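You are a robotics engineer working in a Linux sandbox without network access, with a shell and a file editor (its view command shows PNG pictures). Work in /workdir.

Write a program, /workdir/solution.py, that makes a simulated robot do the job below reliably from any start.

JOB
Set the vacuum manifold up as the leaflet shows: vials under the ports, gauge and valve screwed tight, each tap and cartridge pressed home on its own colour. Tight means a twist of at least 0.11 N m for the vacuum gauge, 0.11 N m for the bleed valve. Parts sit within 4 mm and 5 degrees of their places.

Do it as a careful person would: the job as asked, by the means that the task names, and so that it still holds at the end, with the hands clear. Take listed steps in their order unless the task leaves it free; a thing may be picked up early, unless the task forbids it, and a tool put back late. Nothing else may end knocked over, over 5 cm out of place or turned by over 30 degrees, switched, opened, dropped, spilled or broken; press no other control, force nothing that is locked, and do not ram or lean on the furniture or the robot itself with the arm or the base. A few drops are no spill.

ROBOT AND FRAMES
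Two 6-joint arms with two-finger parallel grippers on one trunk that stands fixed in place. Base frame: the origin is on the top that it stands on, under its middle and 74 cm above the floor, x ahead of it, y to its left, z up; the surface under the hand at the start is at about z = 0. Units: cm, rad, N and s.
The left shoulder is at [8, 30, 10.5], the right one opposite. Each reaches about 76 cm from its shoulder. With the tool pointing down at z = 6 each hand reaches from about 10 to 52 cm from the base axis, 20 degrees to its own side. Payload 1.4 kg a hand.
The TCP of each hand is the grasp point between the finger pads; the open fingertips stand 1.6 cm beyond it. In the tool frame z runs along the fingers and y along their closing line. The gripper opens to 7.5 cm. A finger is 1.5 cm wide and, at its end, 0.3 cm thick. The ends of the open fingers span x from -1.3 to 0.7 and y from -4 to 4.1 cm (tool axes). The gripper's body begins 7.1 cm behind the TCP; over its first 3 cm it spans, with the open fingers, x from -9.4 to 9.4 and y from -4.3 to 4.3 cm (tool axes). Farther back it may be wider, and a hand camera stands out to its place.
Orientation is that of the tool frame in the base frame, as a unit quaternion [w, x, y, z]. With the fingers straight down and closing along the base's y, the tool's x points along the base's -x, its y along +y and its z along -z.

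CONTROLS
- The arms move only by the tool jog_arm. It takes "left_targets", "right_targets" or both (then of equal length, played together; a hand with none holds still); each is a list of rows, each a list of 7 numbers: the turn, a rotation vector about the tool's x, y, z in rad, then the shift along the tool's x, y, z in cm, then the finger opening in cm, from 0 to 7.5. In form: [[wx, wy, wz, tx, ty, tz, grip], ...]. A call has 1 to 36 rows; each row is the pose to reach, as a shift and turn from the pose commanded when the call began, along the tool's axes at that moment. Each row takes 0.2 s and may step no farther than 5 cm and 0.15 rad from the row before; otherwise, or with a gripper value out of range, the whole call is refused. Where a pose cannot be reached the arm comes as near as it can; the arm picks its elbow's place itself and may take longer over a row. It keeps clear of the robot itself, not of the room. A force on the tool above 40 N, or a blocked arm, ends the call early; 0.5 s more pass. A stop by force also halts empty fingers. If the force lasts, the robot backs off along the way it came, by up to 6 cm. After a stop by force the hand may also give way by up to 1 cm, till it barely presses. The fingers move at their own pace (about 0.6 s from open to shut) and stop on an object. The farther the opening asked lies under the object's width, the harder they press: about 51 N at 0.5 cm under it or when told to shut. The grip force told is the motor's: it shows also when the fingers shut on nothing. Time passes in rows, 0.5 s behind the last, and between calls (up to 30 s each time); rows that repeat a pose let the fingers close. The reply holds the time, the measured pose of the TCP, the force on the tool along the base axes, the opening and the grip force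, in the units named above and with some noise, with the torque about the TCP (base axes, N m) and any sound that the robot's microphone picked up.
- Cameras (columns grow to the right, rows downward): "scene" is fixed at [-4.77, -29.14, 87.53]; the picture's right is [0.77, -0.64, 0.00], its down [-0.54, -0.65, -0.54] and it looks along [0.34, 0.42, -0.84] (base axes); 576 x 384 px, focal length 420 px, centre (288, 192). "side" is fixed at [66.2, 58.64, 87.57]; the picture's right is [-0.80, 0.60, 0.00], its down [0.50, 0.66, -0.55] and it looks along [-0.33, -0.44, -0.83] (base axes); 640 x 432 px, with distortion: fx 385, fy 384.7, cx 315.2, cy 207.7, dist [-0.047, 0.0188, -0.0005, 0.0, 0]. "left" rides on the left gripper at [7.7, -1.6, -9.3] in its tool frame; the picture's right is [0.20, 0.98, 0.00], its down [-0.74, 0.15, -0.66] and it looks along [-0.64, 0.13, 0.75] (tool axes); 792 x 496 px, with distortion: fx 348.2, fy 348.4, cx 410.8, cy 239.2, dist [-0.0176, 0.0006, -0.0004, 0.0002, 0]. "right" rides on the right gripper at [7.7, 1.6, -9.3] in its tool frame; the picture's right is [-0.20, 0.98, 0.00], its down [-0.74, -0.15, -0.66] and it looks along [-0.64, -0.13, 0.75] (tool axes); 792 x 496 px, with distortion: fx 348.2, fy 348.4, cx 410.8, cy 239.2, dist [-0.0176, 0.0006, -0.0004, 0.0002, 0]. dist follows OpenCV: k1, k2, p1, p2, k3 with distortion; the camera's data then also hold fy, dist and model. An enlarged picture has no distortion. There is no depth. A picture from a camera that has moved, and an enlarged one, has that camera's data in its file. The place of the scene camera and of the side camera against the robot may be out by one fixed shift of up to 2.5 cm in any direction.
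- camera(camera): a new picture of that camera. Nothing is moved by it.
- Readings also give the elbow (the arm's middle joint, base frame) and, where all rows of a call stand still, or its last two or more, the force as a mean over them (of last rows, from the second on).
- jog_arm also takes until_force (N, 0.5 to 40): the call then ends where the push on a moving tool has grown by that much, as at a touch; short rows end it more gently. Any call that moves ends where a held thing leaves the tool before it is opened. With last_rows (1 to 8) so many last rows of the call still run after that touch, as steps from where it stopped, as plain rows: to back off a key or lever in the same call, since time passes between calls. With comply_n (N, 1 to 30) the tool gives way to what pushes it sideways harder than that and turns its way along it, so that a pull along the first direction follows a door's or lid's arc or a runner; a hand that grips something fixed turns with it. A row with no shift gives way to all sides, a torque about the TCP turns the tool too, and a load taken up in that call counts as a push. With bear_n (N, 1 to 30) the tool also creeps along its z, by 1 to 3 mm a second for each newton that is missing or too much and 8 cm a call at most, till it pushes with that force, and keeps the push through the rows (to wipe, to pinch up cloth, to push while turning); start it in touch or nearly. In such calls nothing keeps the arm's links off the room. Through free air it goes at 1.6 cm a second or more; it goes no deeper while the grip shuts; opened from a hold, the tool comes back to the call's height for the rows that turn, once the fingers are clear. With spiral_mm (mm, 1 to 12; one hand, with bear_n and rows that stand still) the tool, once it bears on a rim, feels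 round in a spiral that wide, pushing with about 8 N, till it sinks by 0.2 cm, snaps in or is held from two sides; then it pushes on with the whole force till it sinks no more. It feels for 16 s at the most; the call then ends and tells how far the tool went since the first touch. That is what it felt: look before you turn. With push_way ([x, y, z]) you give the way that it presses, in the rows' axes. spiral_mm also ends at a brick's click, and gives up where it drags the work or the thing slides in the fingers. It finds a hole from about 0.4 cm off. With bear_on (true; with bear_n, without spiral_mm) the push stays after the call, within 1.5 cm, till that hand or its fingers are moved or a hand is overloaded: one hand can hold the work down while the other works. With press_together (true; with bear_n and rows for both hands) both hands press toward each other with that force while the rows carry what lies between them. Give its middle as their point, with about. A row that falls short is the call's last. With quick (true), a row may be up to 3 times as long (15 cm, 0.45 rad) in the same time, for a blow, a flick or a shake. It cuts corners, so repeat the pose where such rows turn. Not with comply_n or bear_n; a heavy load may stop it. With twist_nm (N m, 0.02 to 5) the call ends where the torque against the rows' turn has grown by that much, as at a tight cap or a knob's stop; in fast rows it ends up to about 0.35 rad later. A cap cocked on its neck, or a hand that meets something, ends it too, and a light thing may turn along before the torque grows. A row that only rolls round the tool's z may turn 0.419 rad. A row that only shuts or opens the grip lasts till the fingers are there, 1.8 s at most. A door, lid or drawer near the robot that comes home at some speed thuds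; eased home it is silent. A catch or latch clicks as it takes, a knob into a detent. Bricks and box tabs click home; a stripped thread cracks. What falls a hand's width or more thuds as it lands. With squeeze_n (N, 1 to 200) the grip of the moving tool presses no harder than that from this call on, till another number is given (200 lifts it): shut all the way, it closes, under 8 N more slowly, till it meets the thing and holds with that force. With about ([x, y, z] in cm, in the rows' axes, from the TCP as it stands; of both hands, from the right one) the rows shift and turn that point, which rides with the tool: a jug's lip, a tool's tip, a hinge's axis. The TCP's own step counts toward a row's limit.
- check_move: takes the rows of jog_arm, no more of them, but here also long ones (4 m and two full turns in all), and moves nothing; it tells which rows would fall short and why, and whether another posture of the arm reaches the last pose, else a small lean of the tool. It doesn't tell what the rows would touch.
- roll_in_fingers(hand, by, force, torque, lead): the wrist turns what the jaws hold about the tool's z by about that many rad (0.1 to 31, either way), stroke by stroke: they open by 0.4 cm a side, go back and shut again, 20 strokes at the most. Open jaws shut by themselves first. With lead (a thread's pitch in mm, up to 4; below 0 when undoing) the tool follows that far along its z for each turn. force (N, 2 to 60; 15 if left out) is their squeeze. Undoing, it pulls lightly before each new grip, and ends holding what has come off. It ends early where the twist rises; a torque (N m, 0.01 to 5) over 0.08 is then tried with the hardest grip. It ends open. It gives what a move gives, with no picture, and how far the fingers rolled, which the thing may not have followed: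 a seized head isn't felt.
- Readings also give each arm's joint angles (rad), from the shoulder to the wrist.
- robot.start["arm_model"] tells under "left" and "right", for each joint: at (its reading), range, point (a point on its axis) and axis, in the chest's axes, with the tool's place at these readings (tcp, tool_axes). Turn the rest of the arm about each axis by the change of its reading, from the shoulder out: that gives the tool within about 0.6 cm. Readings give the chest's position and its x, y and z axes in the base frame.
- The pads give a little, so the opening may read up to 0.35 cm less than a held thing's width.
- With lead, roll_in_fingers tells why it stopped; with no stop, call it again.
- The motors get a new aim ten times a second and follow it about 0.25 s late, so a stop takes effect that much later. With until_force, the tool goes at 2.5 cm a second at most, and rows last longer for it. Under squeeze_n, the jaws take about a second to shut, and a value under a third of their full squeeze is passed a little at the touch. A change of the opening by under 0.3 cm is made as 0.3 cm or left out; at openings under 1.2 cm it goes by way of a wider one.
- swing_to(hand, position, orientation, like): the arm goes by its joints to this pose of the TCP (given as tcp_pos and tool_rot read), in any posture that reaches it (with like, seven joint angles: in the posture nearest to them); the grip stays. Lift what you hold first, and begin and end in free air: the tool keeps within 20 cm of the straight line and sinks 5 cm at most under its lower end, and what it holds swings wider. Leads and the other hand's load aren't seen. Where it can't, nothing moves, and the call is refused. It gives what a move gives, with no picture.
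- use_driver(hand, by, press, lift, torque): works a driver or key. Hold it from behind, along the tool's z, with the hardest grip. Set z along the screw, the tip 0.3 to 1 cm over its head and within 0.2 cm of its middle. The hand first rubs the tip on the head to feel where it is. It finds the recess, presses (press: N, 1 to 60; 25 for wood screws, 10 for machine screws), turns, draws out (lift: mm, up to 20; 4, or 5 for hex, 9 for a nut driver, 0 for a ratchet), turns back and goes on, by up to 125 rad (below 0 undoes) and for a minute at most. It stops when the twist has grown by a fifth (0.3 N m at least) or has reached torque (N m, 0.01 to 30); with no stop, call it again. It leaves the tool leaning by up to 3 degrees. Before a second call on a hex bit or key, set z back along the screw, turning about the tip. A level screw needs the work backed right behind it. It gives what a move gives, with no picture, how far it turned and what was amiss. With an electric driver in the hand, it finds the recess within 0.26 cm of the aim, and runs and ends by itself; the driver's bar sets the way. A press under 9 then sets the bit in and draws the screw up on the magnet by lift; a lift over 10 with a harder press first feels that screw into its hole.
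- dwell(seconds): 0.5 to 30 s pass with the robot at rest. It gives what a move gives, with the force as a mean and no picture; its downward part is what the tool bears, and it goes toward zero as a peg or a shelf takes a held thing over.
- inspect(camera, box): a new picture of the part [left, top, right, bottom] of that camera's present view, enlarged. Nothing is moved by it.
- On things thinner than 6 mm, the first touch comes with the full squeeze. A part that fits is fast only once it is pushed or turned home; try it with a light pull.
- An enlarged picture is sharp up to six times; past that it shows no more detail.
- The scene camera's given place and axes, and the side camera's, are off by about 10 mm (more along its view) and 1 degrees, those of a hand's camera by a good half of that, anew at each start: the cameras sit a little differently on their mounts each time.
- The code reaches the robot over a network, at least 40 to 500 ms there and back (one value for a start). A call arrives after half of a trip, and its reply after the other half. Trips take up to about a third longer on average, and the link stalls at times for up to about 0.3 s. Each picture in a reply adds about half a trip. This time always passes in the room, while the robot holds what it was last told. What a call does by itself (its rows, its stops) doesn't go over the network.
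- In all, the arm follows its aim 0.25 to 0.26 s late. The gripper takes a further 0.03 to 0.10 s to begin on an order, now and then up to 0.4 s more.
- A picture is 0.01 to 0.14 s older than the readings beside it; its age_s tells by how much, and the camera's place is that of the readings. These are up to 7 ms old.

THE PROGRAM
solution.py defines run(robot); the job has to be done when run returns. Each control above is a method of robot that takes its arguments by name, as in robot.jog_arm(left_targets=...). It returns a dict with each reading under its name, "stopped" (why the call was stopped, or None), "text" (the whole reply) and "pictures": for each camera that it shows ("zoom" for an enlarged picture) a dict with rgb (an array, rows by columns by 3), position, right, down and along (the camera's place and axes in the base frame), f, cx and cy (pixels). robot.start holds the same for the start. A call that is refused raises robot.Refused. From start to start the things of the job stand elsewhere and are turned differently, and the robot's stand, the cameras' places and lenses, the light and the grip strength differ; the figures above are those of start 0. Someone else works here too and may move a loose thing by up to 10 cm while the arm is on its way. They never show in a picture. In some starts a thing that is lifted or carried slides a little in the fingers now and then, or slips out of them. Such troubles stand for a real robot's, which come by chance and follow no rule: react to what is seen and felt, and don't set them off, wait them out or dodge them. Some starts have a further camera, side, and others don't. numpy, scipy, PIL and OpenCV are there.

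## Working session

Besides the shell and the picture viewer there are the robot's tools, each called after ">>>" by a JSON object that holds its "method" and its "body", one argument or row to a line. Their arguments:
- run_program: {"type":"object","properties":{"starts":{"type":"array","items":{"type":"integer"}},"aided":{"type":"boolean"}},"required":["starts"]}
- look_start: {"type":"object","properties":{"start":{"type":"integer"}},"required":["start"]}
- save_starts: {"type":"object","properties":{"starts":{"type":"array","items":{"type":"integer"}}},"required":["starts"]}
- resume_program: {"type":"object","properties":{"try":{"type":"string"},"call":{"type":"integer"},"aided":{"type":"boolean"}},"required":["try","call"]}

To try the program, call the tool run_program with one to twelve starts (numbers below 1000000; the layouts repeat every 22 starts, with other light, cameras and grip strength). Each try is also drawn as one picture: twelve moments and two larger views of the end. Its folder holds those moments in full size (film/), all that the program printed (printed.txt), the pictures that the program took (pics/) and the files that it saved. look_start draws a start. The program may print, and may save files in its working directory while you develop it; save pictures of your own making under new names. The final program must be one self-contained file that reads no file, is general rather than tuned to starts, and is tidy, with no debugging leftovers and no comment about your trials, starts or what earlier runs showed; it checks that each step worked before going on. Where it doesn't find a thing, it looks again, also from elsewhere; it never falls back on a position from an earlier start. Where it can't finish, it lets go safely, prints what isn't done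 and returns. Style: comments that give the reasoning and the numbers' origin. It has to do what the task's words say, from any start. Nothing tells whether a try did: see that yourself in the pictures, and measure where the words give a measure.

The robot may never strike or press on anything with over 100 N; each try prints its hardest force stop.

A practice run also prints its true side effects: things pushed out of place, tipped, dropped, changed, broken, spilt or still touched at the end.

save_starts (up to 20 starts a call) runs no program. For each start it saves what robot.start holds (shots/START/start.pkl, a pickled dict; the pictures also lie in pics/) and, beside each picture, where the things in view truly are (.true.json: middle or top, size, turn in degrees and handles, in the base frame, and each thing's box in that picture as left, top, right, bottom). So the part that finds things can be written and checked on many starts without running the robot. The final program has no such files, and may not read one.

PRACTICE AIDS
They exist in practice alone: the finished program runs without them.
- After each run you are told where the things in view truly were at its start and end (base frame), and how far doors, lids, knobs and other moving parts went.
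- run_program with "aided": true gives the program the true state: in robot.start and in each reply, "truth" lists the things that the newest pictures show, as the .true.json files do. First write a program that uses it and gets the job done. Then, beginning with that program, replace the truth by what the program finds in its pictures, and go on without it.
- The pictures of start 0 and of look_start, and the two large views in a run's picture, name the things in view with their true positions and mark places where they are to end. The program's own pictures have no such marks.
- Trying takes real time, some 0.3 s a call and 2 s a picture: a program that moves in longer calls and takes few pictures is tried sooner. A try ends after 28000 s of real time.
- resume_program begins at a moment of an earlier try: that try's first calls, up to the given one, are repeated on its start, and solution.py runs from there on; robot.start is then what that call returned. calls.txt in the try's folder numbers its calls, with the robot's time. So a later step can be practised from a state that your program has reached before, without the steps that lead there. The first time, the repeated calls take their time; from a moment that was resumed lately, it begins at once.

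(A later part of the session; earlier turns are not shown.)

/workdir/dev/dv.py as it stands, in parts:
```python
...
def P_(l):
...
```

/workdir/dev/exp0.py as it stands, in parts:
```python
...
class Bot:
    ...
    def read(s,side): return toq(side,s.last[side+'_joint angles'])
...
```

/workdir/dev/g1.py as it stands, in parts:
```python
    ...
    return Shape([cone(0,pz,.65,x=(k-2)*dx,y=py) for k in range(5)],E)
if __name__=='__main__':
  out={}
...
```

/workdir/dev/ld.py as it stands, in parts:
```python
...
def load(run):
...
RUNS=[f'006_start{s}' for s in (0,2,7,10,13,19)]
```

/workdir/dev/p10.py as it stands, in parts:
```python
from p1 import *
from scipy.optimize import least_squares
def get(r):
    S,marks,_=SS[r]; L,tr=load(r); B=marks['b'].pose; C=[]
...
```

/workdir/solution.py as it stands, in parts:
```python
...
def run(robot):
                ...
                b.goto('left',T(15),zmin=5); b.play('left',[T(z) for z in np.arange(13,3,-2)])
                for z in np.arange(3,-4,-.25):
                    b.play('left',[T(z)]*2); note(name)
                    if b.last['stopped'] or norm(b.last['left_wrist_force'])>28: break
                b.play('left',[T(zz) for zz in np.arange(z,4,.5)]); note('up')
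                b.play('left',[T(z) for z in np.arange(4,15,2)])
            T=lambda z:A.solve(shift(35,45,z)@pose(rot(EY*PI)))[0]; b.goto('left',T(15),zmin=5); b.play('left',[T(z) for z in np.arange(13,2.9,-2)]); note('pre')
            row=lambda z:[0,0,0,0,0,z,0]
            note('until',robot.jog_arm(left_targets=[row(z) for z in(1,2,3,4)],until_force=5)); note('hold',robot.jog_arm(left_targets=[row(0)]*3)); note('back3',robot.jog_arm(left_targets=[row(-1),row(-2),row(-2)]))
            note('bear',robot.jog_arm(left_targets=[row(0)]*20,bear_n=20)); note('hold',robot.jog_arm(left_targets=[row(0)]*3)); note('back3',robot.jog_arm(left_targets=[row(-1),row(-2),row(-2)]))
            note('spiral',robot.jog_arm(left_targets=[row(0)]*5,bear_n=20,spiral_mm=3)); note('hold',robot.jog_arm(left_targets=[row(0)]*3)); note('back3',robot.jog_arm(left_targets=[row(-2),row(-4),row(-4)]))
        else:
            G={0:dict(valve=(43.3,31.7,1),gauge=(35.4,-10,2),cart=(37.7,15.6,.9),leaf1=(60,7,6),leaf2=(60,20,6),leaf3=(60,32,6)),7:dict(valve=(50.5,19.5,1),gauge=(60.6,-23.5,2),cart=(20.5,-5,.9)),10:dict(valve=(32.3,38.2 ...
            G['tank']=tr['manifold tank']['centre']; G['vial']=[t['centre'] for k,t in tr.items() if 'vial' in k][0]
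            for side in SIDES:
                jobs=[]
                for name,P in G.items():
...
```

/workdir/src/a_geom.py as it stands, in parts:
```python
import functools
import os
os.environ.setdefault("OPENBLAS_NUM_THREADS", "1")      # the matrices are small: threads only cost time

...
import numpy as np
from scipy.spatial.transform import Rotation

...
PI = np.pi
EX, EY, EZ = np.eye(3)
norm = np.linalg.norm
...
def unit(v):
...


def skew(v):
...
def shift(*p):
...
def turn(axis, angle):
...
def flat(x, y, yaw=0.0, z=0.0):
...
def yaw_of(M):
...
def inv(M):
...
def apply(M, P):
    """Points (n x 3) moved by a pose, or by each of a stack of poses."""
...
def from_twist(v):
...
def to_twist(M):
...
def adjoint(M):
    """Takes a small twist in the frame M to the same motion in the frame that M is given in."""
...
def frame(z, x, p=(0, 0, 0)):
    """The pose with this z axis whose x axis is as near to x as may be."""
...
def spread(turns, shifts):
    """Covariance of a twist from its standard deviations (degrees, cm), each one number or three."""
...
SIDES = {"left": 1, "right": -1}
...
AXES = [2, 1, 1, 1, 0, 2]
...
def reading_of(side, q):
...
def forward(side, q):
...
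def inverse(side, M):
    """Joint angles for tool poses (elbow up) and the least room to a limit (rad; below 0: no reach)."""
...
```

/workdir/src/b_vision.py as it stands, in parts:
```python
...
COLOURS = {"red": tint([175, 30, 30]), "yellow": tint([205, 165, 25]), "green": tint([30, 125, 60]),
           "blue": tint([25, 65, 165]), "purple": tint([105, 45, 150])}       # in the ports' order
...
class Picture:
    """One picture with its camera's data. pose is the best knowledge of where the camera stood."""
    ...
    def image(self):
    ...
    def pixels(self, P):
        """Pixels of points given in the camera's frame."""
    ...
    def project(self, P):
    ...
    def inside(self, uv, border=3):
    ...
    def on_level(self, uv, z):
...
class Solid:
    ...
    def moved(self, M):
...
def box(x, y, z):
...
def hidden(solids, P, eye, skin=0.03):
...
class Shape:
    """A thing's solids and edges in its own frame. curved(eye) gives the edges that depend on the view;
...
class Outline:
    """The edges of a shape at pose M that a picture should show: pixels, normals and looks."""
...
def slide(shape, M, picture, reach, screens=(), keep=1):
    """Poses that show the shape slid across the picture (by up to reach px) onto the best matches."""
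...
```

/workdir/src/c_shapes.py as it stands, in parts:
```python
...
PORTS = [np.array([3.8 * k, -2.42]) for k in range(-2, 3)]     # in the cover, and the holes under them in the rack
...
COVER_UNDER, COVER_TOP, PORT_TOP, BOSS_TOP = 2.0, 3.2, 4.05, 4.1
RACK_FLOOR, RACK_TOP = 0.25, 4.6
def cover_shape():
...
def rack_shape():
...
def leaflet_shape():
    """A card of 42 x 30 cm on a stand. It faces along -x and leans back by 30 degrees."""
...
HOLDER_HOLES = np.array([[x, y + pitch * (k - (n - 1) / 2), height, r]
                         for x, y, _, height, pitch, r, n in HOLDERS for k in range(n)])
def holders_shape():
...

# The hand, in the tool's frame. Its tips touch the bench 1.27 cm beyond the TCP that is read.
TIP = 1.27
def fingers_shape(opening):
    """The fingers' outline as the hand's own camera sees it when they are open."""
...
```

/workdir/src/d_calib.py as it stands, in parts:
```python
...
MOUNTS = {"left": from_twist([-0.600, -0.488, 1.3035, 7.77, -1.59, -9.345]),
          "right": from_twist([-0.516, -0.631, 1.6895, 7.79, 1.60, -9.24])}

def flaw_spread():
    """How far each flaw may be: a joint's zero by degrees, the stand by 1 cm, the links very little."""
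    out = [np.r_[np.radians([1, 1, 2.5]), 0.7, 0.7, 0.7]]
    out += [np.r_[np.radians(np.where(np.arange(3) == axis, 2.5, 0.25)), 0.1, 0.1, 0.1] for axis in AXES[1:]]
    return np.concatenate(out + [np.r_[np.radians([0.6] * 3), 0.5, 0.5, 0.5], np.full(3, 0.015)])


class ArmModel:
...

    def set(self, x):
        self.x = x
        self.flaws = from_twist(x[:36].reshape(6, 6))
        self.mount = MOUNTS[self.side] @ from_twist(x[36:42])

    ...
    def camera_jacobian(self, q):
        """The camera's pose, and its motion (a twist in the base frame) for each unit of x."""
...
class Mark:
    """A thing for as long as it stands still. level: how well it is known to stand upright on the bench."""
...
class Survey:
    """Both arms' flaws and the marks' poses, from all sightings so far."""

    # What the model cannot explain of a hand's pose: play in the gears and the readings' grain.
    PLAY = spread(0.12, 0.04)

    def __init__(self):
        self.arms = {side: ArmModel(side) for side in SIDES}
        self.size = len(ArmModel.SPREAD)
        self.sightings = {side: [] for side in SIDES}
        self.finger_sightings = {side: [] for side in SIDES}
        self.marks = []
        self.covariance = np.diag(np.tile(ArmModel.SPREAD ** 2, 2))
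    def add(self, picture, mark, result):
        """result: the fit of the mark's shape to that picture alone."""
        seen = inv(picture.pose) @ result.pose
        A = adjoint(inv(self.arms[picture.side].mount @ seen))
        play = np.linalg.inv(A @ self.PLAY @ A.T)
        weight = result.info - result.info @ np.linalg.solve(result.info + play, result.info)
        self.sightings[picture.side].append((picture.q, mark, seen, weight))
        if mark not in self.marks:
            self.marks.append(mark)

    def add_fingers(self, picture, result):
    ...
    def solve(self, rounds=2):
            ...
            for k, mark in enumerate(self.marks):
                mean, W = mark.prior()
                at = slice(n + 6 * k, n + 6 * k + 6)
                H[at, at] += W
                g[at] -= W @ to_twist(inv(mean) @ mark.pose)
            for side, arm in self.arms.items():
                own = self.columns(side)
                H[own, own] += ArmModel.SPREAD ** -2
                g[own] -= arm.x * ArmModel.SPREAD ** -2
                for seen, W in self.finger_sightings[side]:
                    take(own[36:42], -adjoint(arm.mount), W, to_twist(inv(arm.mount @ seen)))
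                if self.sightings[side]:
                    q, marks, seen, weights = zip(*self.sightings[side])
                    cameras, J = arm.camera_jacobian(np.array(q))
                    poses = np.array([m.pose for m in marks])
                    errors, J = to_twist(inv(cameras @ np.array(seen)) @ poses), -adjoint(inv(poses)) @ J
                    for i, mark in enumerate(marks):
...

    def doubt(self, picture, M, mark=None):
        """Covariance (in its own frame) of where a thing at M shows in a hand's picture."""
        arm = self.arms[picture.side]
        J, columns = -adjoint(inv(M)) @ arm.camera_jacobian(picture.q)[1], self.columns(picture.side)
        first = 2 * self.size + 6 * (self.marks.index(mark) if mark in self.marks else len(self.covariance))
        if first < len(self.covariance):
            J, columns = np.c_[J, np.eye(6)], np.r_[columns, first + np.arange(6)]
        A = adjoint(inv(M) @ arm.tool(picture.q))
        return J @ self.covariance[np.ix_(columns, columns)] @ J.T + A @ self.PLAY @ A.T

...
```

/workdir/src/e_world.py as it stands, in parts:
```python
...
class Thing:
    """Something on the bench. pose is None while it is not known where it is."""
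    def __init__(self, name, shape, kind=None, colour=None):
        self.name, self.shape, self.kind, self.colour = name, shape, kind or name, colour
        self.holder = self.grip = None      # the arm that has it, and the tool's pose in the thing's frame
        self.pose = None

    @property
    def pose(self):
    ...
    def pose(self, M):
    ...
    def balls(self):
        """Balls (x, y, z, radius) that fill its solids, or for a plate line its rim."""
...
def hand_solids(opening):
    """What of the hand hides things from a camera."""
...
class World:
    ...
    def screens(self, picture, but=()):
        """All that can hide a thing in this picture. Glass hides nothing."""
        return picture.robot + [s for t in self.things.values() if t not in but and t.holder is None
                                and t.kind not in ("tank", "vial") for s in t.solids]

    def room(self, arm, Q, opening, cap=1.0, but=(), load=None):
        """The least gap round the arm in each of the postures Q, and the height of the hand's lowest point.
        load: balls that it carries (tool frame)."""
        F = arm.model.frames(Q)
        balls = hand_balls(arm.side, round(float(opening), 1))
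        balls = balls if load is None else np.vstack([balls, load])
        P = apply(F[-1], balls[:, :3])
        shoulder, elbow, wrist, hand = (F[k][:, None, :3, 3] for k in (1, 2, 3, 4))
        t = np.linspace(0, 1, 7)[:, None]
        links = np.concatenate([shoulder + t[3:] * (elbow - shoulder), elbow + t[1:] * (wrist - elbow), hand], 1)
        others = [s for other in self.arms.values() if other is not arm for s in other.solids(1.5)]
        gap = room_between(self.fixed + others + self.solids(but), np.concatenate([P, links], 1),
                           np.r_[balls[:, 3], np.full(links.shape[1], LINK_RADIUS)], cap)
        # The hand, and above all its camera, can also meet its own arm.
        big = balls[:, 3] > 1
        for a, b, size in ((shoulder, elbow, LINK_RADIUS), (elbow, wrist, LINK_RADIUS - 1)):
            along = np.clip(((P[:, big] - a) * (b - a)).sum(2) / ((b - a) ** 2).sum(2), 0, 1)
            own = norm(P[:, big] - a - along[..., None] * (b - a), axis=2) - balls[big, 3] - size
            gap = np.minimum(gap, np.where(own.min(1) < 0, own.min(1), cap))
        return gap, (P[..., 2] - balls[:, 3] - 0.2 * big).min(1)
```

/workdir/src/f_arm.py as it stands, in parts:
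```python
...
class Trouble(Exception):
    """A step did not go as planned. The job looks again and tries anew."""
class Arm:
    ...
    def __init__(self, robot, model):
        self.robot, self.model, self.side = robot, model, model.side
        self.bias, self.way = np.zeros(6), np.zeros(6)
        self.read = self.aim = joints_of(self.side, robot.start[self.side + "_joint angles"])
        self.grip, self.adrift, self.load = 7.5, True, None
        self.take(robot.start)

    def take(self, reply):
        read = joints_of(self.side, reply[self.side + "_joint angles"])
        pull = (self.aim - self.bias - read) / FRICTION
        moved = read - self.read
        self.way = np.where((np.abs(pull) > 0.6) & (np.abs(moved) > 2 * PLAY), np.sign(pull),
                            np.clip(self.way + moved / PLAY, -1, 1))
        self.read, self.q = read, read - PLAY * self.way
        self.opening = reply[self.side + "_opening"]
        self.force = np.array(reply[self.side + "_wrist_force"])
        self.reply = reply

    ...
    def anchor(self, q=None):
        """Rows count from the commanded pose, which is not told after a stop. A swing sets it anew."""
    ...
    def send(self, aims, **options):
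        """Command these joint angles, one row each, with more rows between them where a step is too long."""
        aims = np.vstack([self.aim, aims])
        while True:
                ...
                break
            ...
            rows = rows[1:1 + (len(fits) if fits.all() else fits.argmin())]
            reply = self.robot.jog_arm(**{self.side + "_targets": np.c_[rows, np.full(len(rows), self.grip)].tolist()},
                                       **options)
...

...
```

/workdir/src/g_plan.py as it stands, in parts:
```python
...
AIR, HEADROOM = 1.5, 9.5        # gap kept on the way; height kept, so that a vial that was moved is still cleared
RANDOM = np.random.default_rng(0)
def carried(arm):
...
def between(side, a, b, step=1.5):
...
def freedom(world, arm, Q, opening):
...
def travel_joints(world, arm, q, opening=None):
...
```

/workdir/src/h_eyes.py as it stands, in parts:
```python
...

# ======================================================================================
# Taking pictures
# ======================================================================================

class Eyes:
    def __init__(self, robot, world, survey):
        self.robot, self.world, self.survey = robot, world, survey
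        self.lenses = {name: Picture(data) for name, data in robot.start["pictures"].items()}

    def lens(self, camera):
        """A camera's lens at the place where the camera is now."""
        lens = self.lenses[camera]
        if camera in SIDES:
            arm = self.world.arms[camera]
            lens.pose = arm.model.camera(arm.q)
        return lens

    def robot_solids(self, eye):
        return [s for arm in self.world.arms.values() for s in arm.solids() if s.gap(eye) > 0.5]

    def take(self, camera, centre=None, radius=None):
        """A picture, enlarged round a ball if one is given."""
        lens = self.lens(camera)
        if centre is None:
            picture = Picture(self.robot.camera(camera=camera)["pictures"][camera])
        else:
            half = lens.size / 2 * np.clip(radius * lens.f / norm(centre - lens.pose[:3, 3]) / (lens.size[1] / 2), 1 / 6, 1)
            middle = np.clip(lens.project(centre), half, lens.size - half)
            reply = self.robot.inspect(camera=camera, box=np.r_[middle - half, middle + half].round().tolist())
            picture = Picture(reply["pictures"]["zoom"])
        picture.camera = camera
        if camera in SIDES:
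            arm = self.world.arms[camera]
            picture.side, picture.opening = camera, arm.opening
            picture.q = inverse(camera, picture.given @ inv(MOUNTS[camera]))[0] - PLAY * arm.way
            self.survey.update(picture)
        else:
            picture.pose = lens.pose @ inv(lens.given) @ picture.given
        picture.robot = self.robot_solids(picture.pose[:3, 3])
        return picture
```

```bash
cd /workdir/src; python3 - <<'E'
s=open('d_calib.py').read()
a=s.index('def flaw_spread'); b=s.index('    def set(self, x)')
s=s[:a]+'''def flaw_prior():
    """Each flaw's mean and spread: a joint's zero is off by degrees, a link hardly at all, and all arms sag alike."""
    sizes = [np.r_[np.radians([0.4, 0.5, 2.0]), 0.5, 0.5, 0.4]]
    sizes += [np.r_[np.radians(np.where(np.arange(3) == axis, 2.5, 0.12)), 0.05, 0.05, 0.05] for axis in AXES[1:]]
    sizes = np.concatenate(sizes + [np.r_[np.radians([0.5] * 3), 0.5, 0.5, 0.8], np.full(3, 0.006)])
    mean = np.zeros(len(sizes))
    mean[[1, 5, 42, 43, 44]] = -0.015, -0.26, 0.012, -0.006, 0.010
    return mean, sizes


class ArmModel:
    """One arm as it really is. x: a twist before each joint, one of the camera, the sag of three joints."""

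    MEAN, SPREAD = flaw_prior()

    def __init__(self, side):
        self.side = side
        self.set(self.MEAN)

'''+s[b:]
s=s.replace("g[own] -= arm.x * ArmModel.SPREAD ** -2","g[own] -= (arm.x - ArmModel.MEAN) * ArmModel.SPREAD ** -2").replace("PLAY = spread(0.12, 0.04)","REST = spread(0.1, 0.035)").replace("self.PLAY","self.REST").replace("# What the model cannot explain of a hand's pose: play in the gears and the readings' grain.","# What the model leaves unexplained of a hand's pose.")
a=s.index('    def doubt(')
s=s[:a]+'''    def doubt(self, side, q, M, mark=None):
        """Covariance (in its own frame) of where a thing at M lies against the hand in the postures q."""
        arm = self.arms[side]
        camera, J = arm.camera_jacobian(q)
        J, columns = -adjoint(inv(M)) @ J, self.columns(side)
        first = 2 * self.size + 6 * (self.marks.index(mark) if mark in self.marks else len(self.covariance))
        if first < len(self.covariance):
            J = np.concatenate([J, np.broadcast_to(np.eye(6), J.shape[:-1] + (6,))], -1)
            columns = np.r_[columns, first + np.arange(6)]
        A = adjoint(inv(M) @ camera @ inv(arm.mount))
        return J @ self.covariance[np.ix_(columns, columns)] @ J.swapaxes(-1, -2) + A @ self.REST @ A.swapaxes(-1, -2)

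    def update(self, picture):
        """Give a hand's picture the camera pose that the present calibration tells."""
        if picture.q is None:  #dev
            picture.q = inverse(picture.side, picture.given @ inv(MOUNTS[picture.side]))[0]  #dev
        picture.pose = self.arms[picture.side].camera(picture.q)
        return picture
'''
open('d_calib.py','w').write(s)
s=open('e_world.py').read()
s=s.replace("        self.pose = None\n\n    @property","        self.pose = self.mark = None\n\n    @property")
s=s.replace('''        return picture.robot + [s for t in self.things.values() if t not in but and t.holder is None
                                and t.kind not in ("tank", "vial") for s in t.solids]''','''        return picture.robot + [s for t in self.things.values() if t not in but and t.holder is None
                                and t.kind not in ("tank", "vial", "unseen") for s in t.solids]''')
open('e_world.py','w').write(s)
s=open('h_eyes.py').read()
a=s.index('    def robot_solids'); b=s.index('    def take(')
s=s[:a]+'''    def robot_solids(self, camera):
        eye = self.lens(camera).pose[:3, 3]
        return [s for arm in self.world.arms.values() for s in arm.solids() if s.gap(eye) > 0.5]

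    def shown(self, side, cameras, P, opening, solids=()):
        """For each pose of a hand's camera, which of the points it would show past the fingers and the solids."""
        lens, local = self.lenses[side], apply(inv(cameras), P)
        uv = lens.pixels(local)
        seen = (local[..., 2] > 4) & lens.inside(uv, 12)
        cell = (np.where(seen[..., None], uv, 0) / 8).astype(int)
        seen &= ~self.blind(side, round(opening, 1))[cell[..., 1], cell[..., 0]]
        for row, M in zip(seen, cameras if len(solids) else ()):
            row[row] = ~hidden(solids, P[row], M[:3, 3])
        return seen

    @functools.cache
    def blind(self, side, opening):
        """Cells of 8 x 8 px that the hand itself covers in its camera's picture."""
        lens = self.lenses[side]
        u, v = np.meshgrid(np.arange(4, lens.size[0] + 4, 8), np.arange(4, lens.size[1] + 4, 8))
        rays = np.stack([(u - lens.centre[0]) / lens.f, (v - lens.centre[1]) / lens.f, np.ones(u.shape)], -1)
        mount = self.survey.arms[side].mount
        covered = hidden(hand_solids(opening), apply(mount, 40 * rays.reshape(-1, 3)), mount[:3, 3])
        return cv2.dilate(covered.reshape(u.shape).astype(np.uint8), np.ones((3, 3), np.uint8)) > 0

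    def viewpoints(self, arm, targets, distance, elevation=(35, 90), count=150):
        """Postures, clear of everything, in which the hand's camera faces one of the targets."""
        n = 20 * count
        around, up = RANDOM.uniform(-PI, PI, n), np.arcsin(RANDOM.uniform(*np.sin(np.radians(elevation)), n))
        back = np.c_[np.cos(around) * np.cos(up), np.sin(around) * np.cos(up), np.sin(up)]
        eyes = RANDOM.choice(np.reshape(targets, (-1, 3)), n) + back * RANDOM.uniform(*distance, (n, 1))
        # The fingers fill the picture's lower part, so the camera aims a little under the target.
        tools = frame(-back, RANDOM.normal(size=(n, 3)), eyes) @ turn(EX, -0.27) @ inv(arm.model.mount)
        Q, reach = inverse(arm.side, tools)
        Q = Q[(reach > 0.1) & (np.abs(Q[:, 4]) < 1.2) & (tools[:, 2, 2] < 0.2)][:2 * count]
        gap, low = self.world.room(arm, Q, arm.grip, 3, load=carried(arm))
        return Q[(gap >= 3) & (low > HEADROOM + 1)][:count]

'''+s[b:]
s=s.replace("picture.robot = self.robot_solids(picture.pose[:3, 3])","picture.robot = self.robot_solids(camera)")
s+='''

# ======================================================================================
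# Finding the big things with no first guess: by their pattern of holes or coloured rings
# ======================================================================================

def round_spots(mask):
    """Middle and longest diameter (px) of each elliptic blob."""
    out = []
    for contour in cv2.findContours(mask.astype(np.uint8), cv2.RETR_LIST, cv2.CHAIN_APPROX_NONE)[0]:
        if 14 < len(contour) < 260:
            (u, v), (a, b), _ = cv2.fitEllipse(contour)
            if a > 0.3 * b and abs(cv2.contourArea(contour) / (PI / 4 * a * b) - 1) < 0.12:
                out.append((u, v, b))
    return out


def dark_spots(picture):
    grey = picture.image[..., 0]
    ground, dark = (cv2.morphologyEx(grey, cv2.MORPH_CLOSE, np.ones((k, k), np.uint8)) for k in (41, 3))
    out = []
    for level in (0.3, 0.45, 0.6):
        out += [(*s, 0) for s in round_spots(dark < level * ground) if all(norm(np.subtract(s, o[:3])[:2]) > 4 for o in out)]
    return np.reshape(out, (-1, 4))


def colour_share(image, colour):
    """From 0 to 1: how surely each pixel is of this colour, by its hue and its saturation."""
    along = image[..., 1] * colour[1] + image[..., 2] * colour[2]
    across = np.abs(image[..., 1] * colour[2] - image[..., 2] * colour[1])
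    return np.clip((along - 2 * across) / (image[..., 0] + 12) / 0.3 - 0.5, 0, 1)


def ring_spots(picture):
    out = []
    for k, colour in enumerate(COLOURS.values()):
        mask = (colour_share(picture.image, colour) > 0.3).astype(np.uint8)
        for contour in cv2.findContours(mask, cv2.RETR_EXTERNAL, cv2.CHAIN_APPROX_NONE)[0]:
            if 20 < len(contour) < 500:
                middle, size, _ = cv2.minAreaRect(contour)
                out.append((*middle, max(size), k))
    return np.reshape(out, (-1, 4))


# For each thing: how its spots are found, their places (x, y, z, label), their diameter, and how many must show.
PATTERNS = {"holders": (dark_spots, np.c_[HOLDER_HOLES[:10, :3], np.zeros(10)], 1.57, 5),
            "rack": (dark_spots, np.array([[*hole, RACK_TOP, 0] for hole in PORTS]), 1.64, 4),
            "cover": (ring_spots, np.array([[*port, COVER_TOP, k] for k, port in enumerate(PORTS)]), 2.7, 3)}


def find_pattern(thing, picture, screens):
    """The best fit of a thing that stands on the bench to one picture, or None."""
    finder, model, diameter, needed = PATTERNS[thing.kind]
    spots = finder(picture)
    if len(spots) < needed:
        return None
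    P = picture.on_level(spots[:, :2], model[0, 2])
    size = spots[:, 2] / picture.f * ((P - picture.pose[:3, 3]) @ picture.pose[:3, 2]) / diameter
    spots, P = (v[(size > 0.6) & (size < 1.5)] for v in (spots, P))
    places, wanted = P[:, 0] + 1j * P[:, 1], model[:, 0] + 1j * model[:, 1]
    guesses = {}
    for i, j in itertools.permutations(range(len(spots)), 2):
        for a in np.flatnonzero((model[:-1, 3] == spots[i, 3]) & (model[1:, 3] == spots[j, 3])):
            scale = (places[j] - places[i]) / (wanted[a + 1] - wanted[a])
            # The holders lie across the bench; a half turn would fit most of their holes too.
            if 0.75 < abs(scale) < 1.3 and (thing.kind != "holders" or abs(np.angle(scale)) < 0.5):
                off = np.abs((places[i] + (wanted - wanted[a]) * scale)[:, None] - places) + 9 * (model[:, 3:] != spots[:, 3])
                match = tuple(np.where(off.min(1) < 1.0, off.argmin(1), -1))
                guesses[match] = shift(P[i]) @ turn(EZ, np.angle(scale)) @ shift(-model[a, :3])
    ranked = sorted(guesses, key=lambda match: match.count(-1))
    best = None
    for match in ranked[:6]:
        used, M = np.array(match) >= 0, guesses[match]
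        if used.sum() < needed or match.count(-1) > ranked[0].count(-1) + 1:
            break
        x = least_squares(lambda x: np.r_[(picture.project(apply(M @ from_twist(x), model[used, :3]))
                                           - spots[np.array(match)[used], :2]).ravel(), x / [0.03, 0.03, 0.1, 1, 1, 1]],
                          np.zeros(6)).x
        result = fit(thing.shape, M @ from_twist(x), [picture], spread(3, 1), (9, 7, 5, 4, 3, 2), lambda p: screens)
        if best is None or result.score * result.seen ** 0.3 > best.score * best.seen ** 0.3:
            best = result
    return best if best is not None and best.score > 0.5 and best.seen > 60 else None
'''
open('h_eyes.py','w').write(s)
s=open('a_geom.py').read().replace('import functools\n','import functools\nimport itertools\n').replace('from scipy.spatial.transform','from scipy.optimize import least_squares\nfrom scipy.spatial.transform'); open('a_geom.py','w').write(s)
E
cat > j_survey.py <<'E'
from h_eyes import *  #dev


# ======================================================================================
# The first look round: calibrate both arms and picture the whole bench
# ======================================================================================

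def pixel_doubt(picture, M, points, covariance):
    """The largest standard deviation (px) of points of a thing whose pose has this covariance."""
    J = np.concatenate([-skew(points), np.broadcast_to(np.eye(3), (len(points), 3, 3))], 2)
    sizes = np.sqrt(np.einsum("nij,jk,nik->n", J, covariance, J) / 3)
    return (sizes * picture.f / norm(apply(M, points) - picture.pose[:3, 3], axis=1)).max()


class Scout:
    def __init__(self, robot):
        self.world, self.survey = World(), Survey()
        self.world.arms = self.arms = {side: Arm(robot, model) for side, model in self.survey.arms.items()}
        self.eyes = Eyes(robot, self.world, self.survey)
        self.pictures, self.sighted = [], set()
        add = self.world.add
        self.holders, self.leaflet = add(Thing("holders", holders_shape())), add(Thing("leaflet", leaflet_shape()))
        self.rack, self.cover = add(Thing("rack", rack_shape())), add(Thing("cover", cover_shape()))
        # Till all is found, the hands keep above the tallest thing (10 cm) by what they may still err.
        self.unseen = add(Thing("unseen", Shape([box((12, 90), (-90, 90), (0, 12)), box((53, 90), (-90, 90), (0, 40))])))
        self.unseen.pose = np.eye(4)
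        self.walls = add(Thing("walls", Shape([box((-70, 60), (-45, -35.3), (0, 120)), box((34, 50), (-45, 120), (0, 120))])))

    def park(self, arm):
        """Fold an arm up over its own side of the bench."""
        outward = 0.9 if arm.side == "left" else -0.6 if self.holders.pose is not None and self.holders.pose[1, 3] < -27 else 0
        q = np.array([outward, -0.55, 1.45, 1.2, 0, 0])
        if np.abs(arm.q - q).max() > 0.1:
            travel_joints(self.world, arm, q)

    def go(self, arm, q):
        """Take an arm to a posture for a picture. False if there is no way."""
        try:
            travel_joints(self.world, arm, q)
        except Trouble:
            return False
        return True

    def snap(self, arm):
        picture = self.eyes.take(arm.side)
        self.pictures.append(picture)
        if len(self.survey.finger_sightings[arm.side]) < 5:
            self.sight_fingers(picture)
        for thing in (self.holders, self.cover, self.rack):
            self.sight(thing, picture)
        self.solve()
        return picture

    def sight_fingers(self, picture):
        """The fingers in a picture tie the camera to the place where things are gripped."""
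        shape, tool = fingers_shape(picture.opening), self.survey.arms[picture.side].tool(picture.q)
        first = not self.survey.finger_sightings[picture.side]
        guesses = slide(shape, tool, picture, 45, keep=3) if first else [tool]
        result = max((fit(shape, M, [picture], spread(1, 0.7), (20, 16, 10, 6, 4, 2) if first else (6, 4, 3, 2))
                      for M in guesses), key=lambda r: r.score)
        if result.score > 0.5:
            self.survey.add_fingers(picture, result)

    def sight(self, thing, picture):
        if (thing, picture) in self.sighted:
            return
        screens, result = self.world.screens(picture, [thing]), None
        if thing.mark is not None:
            outline = Outline(picture, thing.shape, thing.pose, screens)
            if len(outline.points) < 0.3 * outline.all or norm(thing.pose[:3, 3] - picture.pose[:3, 3]) > 55:
                return
            doubt = self.survey.doubt(picture.side, picture.q, thing.pose, thing.mark)
            reach = 3 + 2.5 * pixel_doubt(picture, thing.pose, outline.points, doubt)
            if reach < 14:
                result = fit(thing.shape, thing.pose, [picture], 4 * doubt + spread(0.3, 0.1),
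                             np.geomspace(reach, 2, 4), lambda p: screens)
                # Once it lies on the right edges, the picture alone is to speak.
                result = fit(thing.shape, result.pose, [picture], spread(3, 1), (2.5, 2), lambda p: screens)
        if result is None or result.score < 0.5:
            result = find_pattern(thing, picture, screens)
        if result is None or (thing.mark is not None and norm(result.pose[:3, 3] - thing.pose[:3, 3]) > 9):
            return
        if thing.mark is None:
            if result.score < 0.6 or result.seen < 150:
                return
            thing.mark = Mark(flat(*result.pose[:2, 3], yaw_of(result.pose)), level=(0.03, 0.02, 0.0))
        self.sighted.add((thing, picture))
        self.survey.add(picture, thing.mark, result)

    def solve(self):
        self.survey.solve(3)
        for thing in self.world.things.values():
            if thing.mark is not None:
                thing.pose = thing.mark.pose
        for picture in self.pictures:
            before = picture.pose
            self.survey.update(picture)
            picture.robot = [s.moved(picture.pose @ inv(before)) for s in picture.robot]
        if self.holders.pose is not None:
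            # The holders are screwed to the bench, which stands in a corner of the room.
            self.walls.pose = self.holders.pose

    def find_holders(self):
        for arm in self.arms.values():
            arm.anchor(arm.read - [0, 0.4, 0, 0.15, 0, 0])
        self.park(self.arms["left"])
        arm = self.arms["right"]
        for yaw, shoulder in ((0.4, 0.25), (0.05, 0.25), (0.7, 0.35), (0.2, 0.45), (0.5, 0.1), (0, 0.1)):
            if self.holders.mark is None and self.go(arm, [yaw, shoulder, 1.3, 0.75, 0, 0]):
                self.snap(arm)
        if self.holders.mark is None:
            raise Trouble("the holder blocks were not found")

    def calibration_view(self, arm):
        """Go where a sighting of a known thing tells most about the arm's flaws."""
        marked = [t for t in (self.holders, self.cover, self.rack) if t.mark is not None]
        Q = self.eyes.viewpoints(arm, [t.pose[:3, 3] + [0, 0, 3] for t in marked], (20, 42), (30, 90), 300)
        cameras, worth = arm.model.camera(Q), np.zeros(len(Q))
        for thing in marked:
            P = apply(thing.pose, thing.shape.edges[::12, :3])
            share = self.eyes.shown(arm.side, cameras, P, arm.grip).mean(1)
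            far = norm(cameras[:, :3, 3] - thing.pose[:3, 3], axis=1)
            # A whole thing seen from 25 cm gives its pose to about 0.15 degrees and 0.04 cm.
            sharp = np.linalg.inv(spread(0.15, 0.04)) * (share ** 2 * (share > 0.55) * (25 / far) ** 3)[:, None, None]
            gain = np.linalg.slogdet(np.eye(6) + sharp @ self.survey.doubt(arm.side, Q, thing.pose, thing.mark))[1]
            worth = np.maximum(worth, gain) + 0.2 * np.minimum(worth, gain)
        for k in np.argsort(0.3 * np.abs(Q - arm.q).max(1) - worth)[:4]:
            if self.go(arm, Q[k]):
                return self.snap(arm)

    def bench_points(self):
        x, y = np.meshgrid(np.arange(9, 68, 2.5), np.arange(-34, 76, 2.5) + self.holders.pose[1, 3])
        P = np.c_[x.ravel(), y.ravel(), np.full(x.size, 0.8)]
        local = apply(inv(self.holders.pose), P)
        solids = self.world.fixed + self.holders.solids
        return P[(np.min([s.gap(P) for s in solids], 0) > 0.5) & ~((local[:, 0] > 20) & (np.abs(local[:, 1] - 25) < 23))]

    def covering_view(self, arm, P, pictures):
        """Go where a picture adds most to what the pictures show of the points P. Returns that picture."""
        solids = [s for t in self.world.things.values() if t.kind not in ("unseen", "vial", "walls") for s in t.solids]

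        def sights(side, cameras):
            rays = cameras[:, None, :3, 3] - P
            sharp = np.minimum(32 / norm(rays, axis=2), 1) ** 2 * np.minimum(unit(rays)[..., 2] / 0.6, 1)
            return self.eyes.shown(side, cameras, P, arm.grip, solids) * sharp, unit(rays)

        had = [sights(p.side, p.pose[None]) for p in pictures]
        lack = np.exp(-1.2 * sum((w[0] for w, _ in had), np.zeros(len(P))))
        Q = self.eyes.viewpoints(arm, RANDOM.choice(P, 60, p=lack / lack.sum()), (24, 45), (45, 90), 70)
        if not len(Q):
            return None
        worth, rays = sights(arm.side, arm.model.camera(Q))
        for w, known in had:        # a second look from the same side tells little
            worth = worth * (1 - 0.7 * w * ((rays * known).sum(2) > 0.95))
        worth = worth @ lack
        for k in np.argsort(-worth / (1 + 0.05 * np.abs(Q - arm.q).max(1)))[:4]:
            if self.go(arm, Q[k]):
                return self.snap(arm)

    def look_round(self):
        self.find_holders()
        P = self.bench_points()
        for side in ("right", "left"):
            arm = self.arms[side]
            own = P[P[:, 1] * SIDES[side] > -3]
            for _ in range(4):
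                self.calibration_view(arm)
            for _ in range(2 + len(own) // 150):
                self.covering_view(arm, own, self.pictures)
            for _ in range(5):
                self.calibration_view(arm)
            self.park(arm)
        for picture in self.pictures:
            for thing in (self.holders, self.cover, self.rack):
                self.sight(thing, picture)
        self.solve()
E
cat > ../dev/t2.py <<'E'
from dv import *
from j_survey import *
import time
for r in RUNS[:6]:
    L,tr=load(r); S=Survey(); th=[Thing('holders',holders_shape()),Thing('rack',rack_shape()),Thing('cover',cover_shape())]; t0=time.process_time(); out={t.name:[] for t in th}; fs=[]
    for l in [l for l in L if not l['zoom'] and l['side'] in SIDES and l['tag']!='hand'][::5]:
        p=S.update(P_(l)); tool=S.arms[p.side].tool(p.q); scr=[s.moved(tool) for s in hand_solids(7.5)]
        for t in th:
            f=find_pattern(t,p,scr)
            if f: out[t.name].append(f'{f.pose[0,3]:.0f},{f.pose[1,3]:.0f},{np.degrees(yaw_of(f.pose)):.0f}:{f.score:.2f}/{f.seen}')
        sh=fingers_shape(7.49); f=max((fit(sh,M,[p],spread(1,.7),(20,16,10,6,4,2)) for M in slide(sh,tool,p,45,keep=3)),key=lambda r:r.score); fs.append((p.side,round(f.score,2),to_twist(inv(MOUNTS[p.side])@inv(f.pose)@p.pose)*[57,57,57,1,1,1]))
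    print(r,round(time.process_time()-t0,1),{k:(v['centre'][:2],v['yaw']) for k,v in tr.items() if 'rack' in k or 'cover' in k}); [print(' ',k,*v) for k,v in out.items()]
    for s in SIDES: A=np.array([np.r_[f[1],f[2]] for f in fs if f[0]==s]); print(' ',s,np.median(A,0),A.std(0),pickle.load(open('S4.pkl','rb'))[r][0].arms[s].x[36:42]*[57,57,57,1,1,1])
E
cd ../dev; python3 t2.py
```

```text
006_start0 2.5 {'manifold tube rack': ([54.7, 51.1], 161.0), 'manifold cover': ([24.9, 43.5], -174.0)}
  holders 40,-7,2:0.87/361 40,-6,-0:0.89/421 40,-6,-1:0.95/357 39,-7,-0:0.96/306 39,-7,-1:0.83/259 39,-7,-1:0.90/376 40,-7,-1:0.92/372
  rack
  cover 25,43,-172:0.75/384 25,45,-172:0.86/431 24,45,-172:0.86/400 25,43,-172:0.82/393 25,43,-172:0.78/419
  left [ 0.925 -0.231 -0.098  0.076  0.537  0.427 -0.382] [0.036 0.079 0.126 0.028 0.03  0.017 0.017] [-0.399 -0.035 -0.021  0.536  0.417 -0.457]
  right [ 0.96  -0.049 -0.029 -0.299  0.37   0.246 -1.201] [0.07  0.058 0.161 0.036 0.042 0.012 0.013] [ 0.014 -0.047 -0.249  0.422  0.159 -1.065]
006_start2 2.9 {'manifold tube rack': ([45.4, 17.2], -80.0), 'manifold cover': ([24.1, 13.9], 145.0)}
  holders 40,-37,3:0.90/384 40,-36,2:0.93/468 38,-37,-0:0.88/327 39,-37,-0:0.88/265 38,-37,-0:0.90/351 41,-37,0:0.95/364 40,-36,1:0.92/370 40,-36,0:0.87/173
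  rack 46,18,-77:0.84/230 45,19,-78:0.69/175
  cover 25,14,148:0.68/288 24,14,148:0.87/418 24,14,147:0.86/429 25,14,147:0.64/392 23,13,146:0.74/436
  left [ 0.965 -0.536  0.111 -0.082 -0.249 -0.085  0.162] [0.025 0.064 0.084 0.027 0.02  0.01  0.007] [-0.636 -0.036  0.273 -0.201  0.115 -0.059]
  right [ 0.975  0.203 -0.215 -0.932 -0.777  0.266  0.319] [0.031 0.05  0.078 0.031 0.017 0.01  0.005] [ 0.153 -0.766 -0.403 -0.56   0.264  0.27 ]
006_start7 2.3 {'manifold tube rack': ([45.3, 33.9], -162.0), 'manifold cover': ([18.8, 42.6], -96.0)}
  holders 40,-18,1:0.92/307 42,-17,-2:0.96/281 39,-16,-2:0.91/278 41,-18,-2:0.90/376 39,-16,-1:0.89/272 40,-18,-2:0.92/324 40,-18,-2:0.92/346
  rack 40,-17,-90:0.51/175 46,33,-160:0.77/222
  cover 20,44,-94:0.88/404 20,44,-94:0.83/414
  left [ 0.96  -0.4   -0.197  0.076  0.519 -0.234  0.338] [0.04  0.045 0.061 0.023 0.014 0.007 0.008] [-0.465 -0.026 -0.048  0.474 -0.143  0.281]
  right [ 0.93  -0.043 -0.123 -0.388 -0.44  -0.639 -1.303] [0.198 0.1   0.147 0.132 0.15  0.029 0.62 ] [-0.027 -0.281 -0.291 -0.347 -0.742 -1.246]
006_start10 2.6 {'manifold tube rack': ([59.7, 48.1], -3.0), 'manifold cover': ([27.4, 52.8], 143.0)}
  holders 38,-8,-1:0.90/423 39,-8,-1:0.90/332 37,-7,-1:0.94/343 39,-7,-2:0.92/244 38,-8,-2:0.98/294 39,-10,-2:0.94/439 39,-9,-2:0.93/356 39,-9,-2:0.94/335
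  rack 60,47,-5:0.73/241 60,47,-5:0.54/192
  cover 27,53,143:0.79/416 28,53,143:0.91/382 28,53,142:0.82/397 27,52,143:0.60/377 28,52,143:0.86/445 28,54,142:0.73/403
  left [ 0.97   0.074 -0.071 -0.424 -0.158 -0.157  0.923] [0.024 0.027 0.097 0.024 0.02  0.008 0.01 ] [-0.102 -0.102 -0.127 -0.141 -0.1    0.769]
  right [ 0.945 -0.289  0.187  0.141  0.237  0.059  0.973] [0.028 0.041 0.028 0.03  0.008 0.009 0.006] [-0.259  0.268 -0.029  0.235 -0.018  1.058]
006_start13 2.7 {'manifold tube rack': ([40.1, 52.8], 59.0), 'manifold cover': ([26.3, 29.1], 178.0)}
  holders 40,-17,-1:0.93/345 39,-17,-2:0.93/315 41,-17,-3:0.87/430 39,-17,-3:0.84/345 39,-18,-3:0.93/322 39,-18,-3:0.88/361 40,-18,-3:0.87/434 40,-16,-2:0.88/308
  rack 41,53,57:0.78/219 41,-16,-92:0.58/222 41,52,57:0.66/190 40,53,57:0.79/224
  cover 27,28,176:0.78/389 27,29,176:0.89/419 26,29,176:0.88/397 27,29,175:0.76/425
  left [ 0.935 -0.107  0.661  0.071 -0.484 -0.268 -0.12 ] [0.052 0.085 0.087 0.038 0.02  0.017 0.019] [-0.002  0.514  0.469 -0.449 -0.206 -0.069]
  right [ 0.965  0.598  0.132 -0.126  0.123 -0.157 -0.689] [0.057 0.069 0.126 0.044 0.028 0.02  0.013] [ 0.597  0.13  -0.208  0.139 -0.226 -0.614]
006_start19 2.7 {'manifold tube rack': ([52.1, 26.2], 134.0), 'manifold cover': ([18.2, 12.9], -80.0)}
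  holders 39,-37,-2:0.88/381 39,-37,-1:0.92/468 40,-37,0:0.93/360 40,-36,-0:0.93/356 40,-36,0:0.92/375 40,-37,-0:0.95/338 40,-36,-1:0.86/434 40,-37,0:0.87/433
  rack 52,26,132:0.76/247 50,-37,-93:0.52/233
  cover 19,12,-82:0.90/342 18,12,-82:0.90/346 18,14,-80:0.85/338 18,14,-79:0.83/410
  left [ 0.97   0.299 -0.167 -0.464  0.378  0.441  0.501] [0.036 0.024 0.056 0.033 0.014 0.007 0.006] [ 0.418 -0.149 -0.473  0.414  0.436  0.543]
  right [ 0.96  -0.143 -0.553 -0.285  0.3    0.36   0.359] [0.034 0.083 0.13  0.04  0.028 0.013 0.008] [-0.119 -0.512 -0.567  0.292  0.25   0.405]
```

```bash
cd /workdir; df -h . | tail -1; du -sh runs; python3 - <<'E'
s=open('src/j_survey.py').read()
s=s.replace("            if result.score < 0.6 or result.seen < 150:","            taken = any(s.gap(result.pose[:3, 3]) < 2 for s in self.holders.solids)      # their holes look like the rack's\n            if result.score < 0.6 or result.seen < 150 or taken or (thing is self.rack and self.holders.mark is None):")
open('src/j_survey.py','w').write(s)
E
cat > dev/harness.py <<'E'
import sys,os,time,pickle,glob,traceback
sys.path[:0]=['/workdir/src','/workdir/dev']
import numpy as np,cv2
np.set_printoptions(precision=2,suppress=True,linewidth=190)
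import b_vision
_log=[None]; STATE=dict(clock=0,calls=0,pics=0)
def log(*a):
    if _log[0] is None: _log[0]=open('log.txt','a',buffering=1) if 'runs' in os.getcwd() else sys.stdout
    print(f"[{STATE['calls']} t{STATE['clock']:.0f} c{time.process_time():.0f} p{STATE['pics']}]",*a,file=_log[0])
class Tap:
    def __init__(s,r): s.r=r; s.start=r.start; s.Refused=r.Refused; s.rec=[]
    def __getattr__(s,n):
        def call(**k):
            STATE['calls']+=1; o=getattr(s.r,n)(**k); STATE['clock']=o.get('clock',STATE['clock'])
            for p in o.get('pictures',{}).values(): STATE['pics']+=1; p['id']=(os.getcwd(),STATE['calls'])
            if o.get('stopped'): log('STOPPED',n,o['stopped'])
            if 'truth' in o: STATE['truth']=o['truth']
            return o
        return call
_init=b_vision.Picture.__init__
def init(s,data,*a): _init(s,data,*a); s.id=data.get('id')
b_vision.Picture.__init__=init
def getstate(s):
    d=dict(s.__dict__)
    if d.get('id'): d.pop('rgb',None)
    for k in('evidence','depth'): d.pop(k,None)
    return d
def getattr_(s,n):
    if n=='rgb':
        f=glob.glob(f'{s.id[0]}/pics/{s.id[1]:03d}_*.png'); s.rgb=cv2.imread(f[0])[...,::-1].copy(); return s.rgb
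    raise AttributeError(n)
b_vision.Picture.__getstate__=getstate; b_vision.Picture.__getattr__=getattr_
class P(pickle.Pickler):
    def persistent_id(s,o):
        if isinstance(o,Tap): return 'robot'
        if isinstance(o,b_vision.Shape): return 'shape'
def save(job,name):
    with open(name+'.pkl','wb') as f: P(f).dump(job)
def restore(path,robot=None,shape=None):
    class U(pickle.Unpickler):
        def persistent_load(s,i): return robot if i=='robot' else None
    job=U(open(path,'rb')).load()
    import c_shapes as C
    for t in job.world.things.values():
        f=getattr(C,t.kind+'_shape',None)
        if f: t.shape=f(C.COLOURS[t.colour]) if t.colour else f(); t.pose=t.pose; t.__dict__.pop('balls',None)
    return job
E
python3 - <<'E'
s=open('/workdir/src/c_shapes.py').read()
s=s.replace('''# The hand, in the tool's frame.''','''def walls_shape():
    """The bench stands in a corner of the room. In the holders' frame, as they are screwed to the bench."""
    return Shape([box((-70, 60), (-45, -35.3), (0, 120)), box((34, 50), (-45, 120), (0, 120))])


def unseen_shape():
    """Till all is found, the hands keep off all that may be there: the tank is 10 cm high, the leaflet 26."""
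    return Shape([box((12, 90), (-90, 90), (0, 12)), box((53, 90), (-90, 90), (0, 28))])


# The hand, in the tool's frame.''')
open('/workdir/src/c_shapes.py','w').write(s)
s=open('/workdir/src/j_survey.py').read()
a=s.index('        # Till all is found'); b=s.index('    def park')
s=s[:a]+'''        self.walls, self.unseen = add(Thing("walls", walls_shape())), add(Thing("unseen", unseen_shape()))
        self.unseen.pose = np.eye(4)

'''+s[b:]
s=s.replace("            # The holders are screwed to the bench, which stands in a corner of the room.\n","")
open('/workdir/src/j_survey.py','w').write(s)
E
cat > dev/fake.py <<'E'
from harness import *
from j_survey import *
import f_arm
class Fake:
    """kinematics only; pictures are the start's"""
    class Refused(Exception): pass
    def __init__(s,n):
        s.start=pickle.load(open(f'/workdir/shots/{n}/start.pkl','rb')); s.now={k:v for k,v in s.start.items() if k!='pictures'}; s.now['stopped']=None; s.M={}; s.rows=0
    def put(s,side,M):
        s.M[side]=M; q,room=inverse(side,M); assert room>-.06,(q,room); s.now[side+'_joint angles']=reading_of(side,q); return dict(s.now)
    def swing_to(s,hand,position,orientation,like): return s.put(hand,pose(Rotation.from_quat(np.roll(orientation,-1)).as_matrix(),position))
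    def jog_arm(s,**k):
        side='left' if 'left_targets' in k else 'right'; R=np.array(k[side+'_targets']); s.rows+=len(R); s.now['clock']+=.2*len(R)+.5; s.now[side+'_opening']=R[-1,6]; return s.put(side,s.M[side]@from_twist(R[-1,:6]))
    def camera(s,camera):
        C=s.M[camera]@MOUNTS[camera]; return dict(pictures={camera:dict(s.start['pictures'][camera],position=C[:3,3],right=C[:3,0],down=C[:3,1],along=C[:3,2])})
if __name__=='__main__':
    for n,y in((0,-7),(2,-37)):
        S=Scout(Tap(Fake(n))); print([ (s,a.q) for s,a in S.arms.items()])
        def sight(thing,p):
            if thing is S.holders and thing.mark is None: thing.mark=Mark(flat(39.5,y),(.03,.02,0)); S.survey.marks.append(thing.mark)
        S.sight=sight; S.sight_fingers=lambda p:0; S.look_round(); log(len(S.pictures),[S.arms[s].tool[:3,3] for s in SIDES],S.arms['right'].model.tool(S.pictures[0].q)[:3,3])
E
cd dev; python3 fake.py
```

```text
/dev/vda        252G  2.4G   79G   3% /
823M	runs
[('left', array([-0.01,  0.45,  1.26,  1.44,  0.01, -0.01])), ('right', array([ 0.01,  0.44,  1.3 ,  1.42, -0.01,  0.01]))]Traceback (most recent call last):
  File "/workdir/dev/fake.py", line 21, in <module>
    S.sight=sight; S.sight_fingers=lambda p:0; S.look_round(); log(len(S.pictures),[S.arms[s].tool[:3,3] for s in SIDES],S.arms['right'].model.tool(S.pictures[0].q)[:3,3])
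                                               ~~~~~~~~~~~~^^
  File "/workdir/src/j_survey.py", line 159, in look_round
    self.find_holders()
    ~~~~~~~~~~~~~~~~~^^
  File "/workdir/src/j_survey.py", line 104, in find_holders
    self.park(self.arms["left"])
    ~~~~~~~~~^^^^^^^^^^^^^^^^^^^
  File "/workdir/src/j_survey.py", line 32, in park
    travel_joints(self.world, arm, q)
    ~~~~~~~~~~~~~^^^^^^^^^^^^^^^^^^^^
  File "/workdir/src/g_plan.py", line 104, in travel_joints
    travel(world, arm, arm.model.tool(np.asarray(q, float)), opening)
    ~~~~~~^^^^^^^^^^^^^^^^^^^^^^^^^^^^^^^^^^^^^^^^^^^^^^^^^^^^^^^^^^^
  File "/workdir/src/g_plan.py", line 95, in travel
    across = route(world, arm, up[-1], down[0], widest)
  File "/workdir/src/g_plan.py", line 68, in route
    raise Trouble(f"no free way for the {arm.side} arm")
f_arm.Trouble: no free way for the left arm
```

```bash
cd /workdir/dev; python3 - <<'E'
from fake import *
S=Scout(Tap(Fake(0)))
for arm in S.arms.values(): arm.anchor(arm.read - [0, 0.4, 0, 0.15, 0, 0])
arm=S.arms['left']; Q=between('left',arm.q,np.array([.9,-.55,1.45,1.2,0,0]))[::4]; print(np.c_[forward('left',Q)[:,:3,3],freedom(S.world,arm,Q,7.5)])
for q in([.4,.25,1.3,.75,0,0],[.4,-.1,1.3,1.2,0,0],[.4,-.2,1.5,1.3,0,0],[.4,0,1.4,1.3,0,0]): C=forward('right',q)@MOUNTS['right']; print(forward('right',q)[:3,3],C[:3,3],C[:3,2])
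E
```

```text
[[39.85 29.51 26.06 -0.22  9.5 ]
 [38.19 33.91 28.09 -0.22  9.5 ]
 [35.88 37.82 29.99 -0.22  9.5 ]
 [33.01 41.15 31.75 -0.22  9.5 ]
 [29.74 43.81 33.36 -0.22  9.5 ]
 [26.19 45.75 34.82 -0.22  9.5 ]
 [22.53 46.95 36.13 -0.22  9.5 ]]
[ 50.11 -11.35  23.3 ] [ 38.36 -14.58  23.64] [ 0.96  0.26 -0.02]
[ 36.41 -17.14  30.55] [ 24.74 -20.34  32.1 ] [ 0.96  0.26 -0.12]
[ 31.21 -19.34  25.85] [ 20.05 -22.32  29.75] [ 0.92  0.24 -0.32]
[ 34.94 -17.77  23.37] [ 24.19 -20.57  28.4 ] [ 0.88  0.23 -0.41]
```

```bash
cd /workdir/dev; python3 - <<'E'
s=open('../src/e_world.py').read()
s=s.replace("big = balls[:, 3] > 1\n","big = (balls[:, 3] > 1) & (balls[:, 3] < 3)\n").replace("- 0.2 * big)","- 0.2 * (balls[:, 3] > 1))")
open('../src/e_world.py','w').write(s)
s=open('../src/j_survey.py').read()
s=s.replace('''        for yaw, shoulder in ((0.4, 0.25), (0.05, 0.25), (0.7, 0.35), (0.2, 0.45), (0.5, 0.1), (0, 0.1)):
            if self.holders.mark is None and self.go(arm, [yaw, shoulder, 1.3, 0.75, 0, 0]):''','''        for shoulder, yaw in itertools.product((0.2, 0.35), (0.4, 0.05, 0.7)):
            if self.holders.mark is None and self.go(arm, [yaw, shoulder, 1.3 - shoulder, 1.45, 0, 0]):''')
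open('../src/j_survey.py','w').write(s)
from fake import *
for q in([.4,.2,1.1,1.45,0,0],[.4,.35,.95,1.45,0,0]): C=forward('right',q)@MOUNTS['right']; print(forward('right',q)[:3,3],C[:3,3],C[:3,2])
E
python3 fake.py
```

```text
[ 37.64 -16.62  24.82] [ 27.14 -19.33  30.39] [ 0.86  0.22 -0.45]
[ 41.15 -15.14  23.74] [ 30.64 -17.84  29.31] [ 0.86  0.22 -0.45]
[('left', array([-0.01,  0.45,  1.26,  1.44,  0.01, -0.01])), ('right', array([ 0.01,  0.44,  1.3 ,  1.42, -0.01,  0.01]))]
[65 t131 c2 p28] 28 [array([19.23, 47.18, 37.07]), array([ 27.63, -29.83,  37.17])] [ 37.53 -16.59  24.67]
[('left', array([-0.01,  0.44,  1.33,  1.38,  0.01, -0.01])), ('right', array([-1.09,  0.39,  1.39,  1.36,  0.01, -1.07]))]
[128 t123 c4 p56] 28 [array([18.63, 47.12, 36.29]), array([ 23.64, -42.09,  38.18])] [ 37.3  -16.07  24.67]
```

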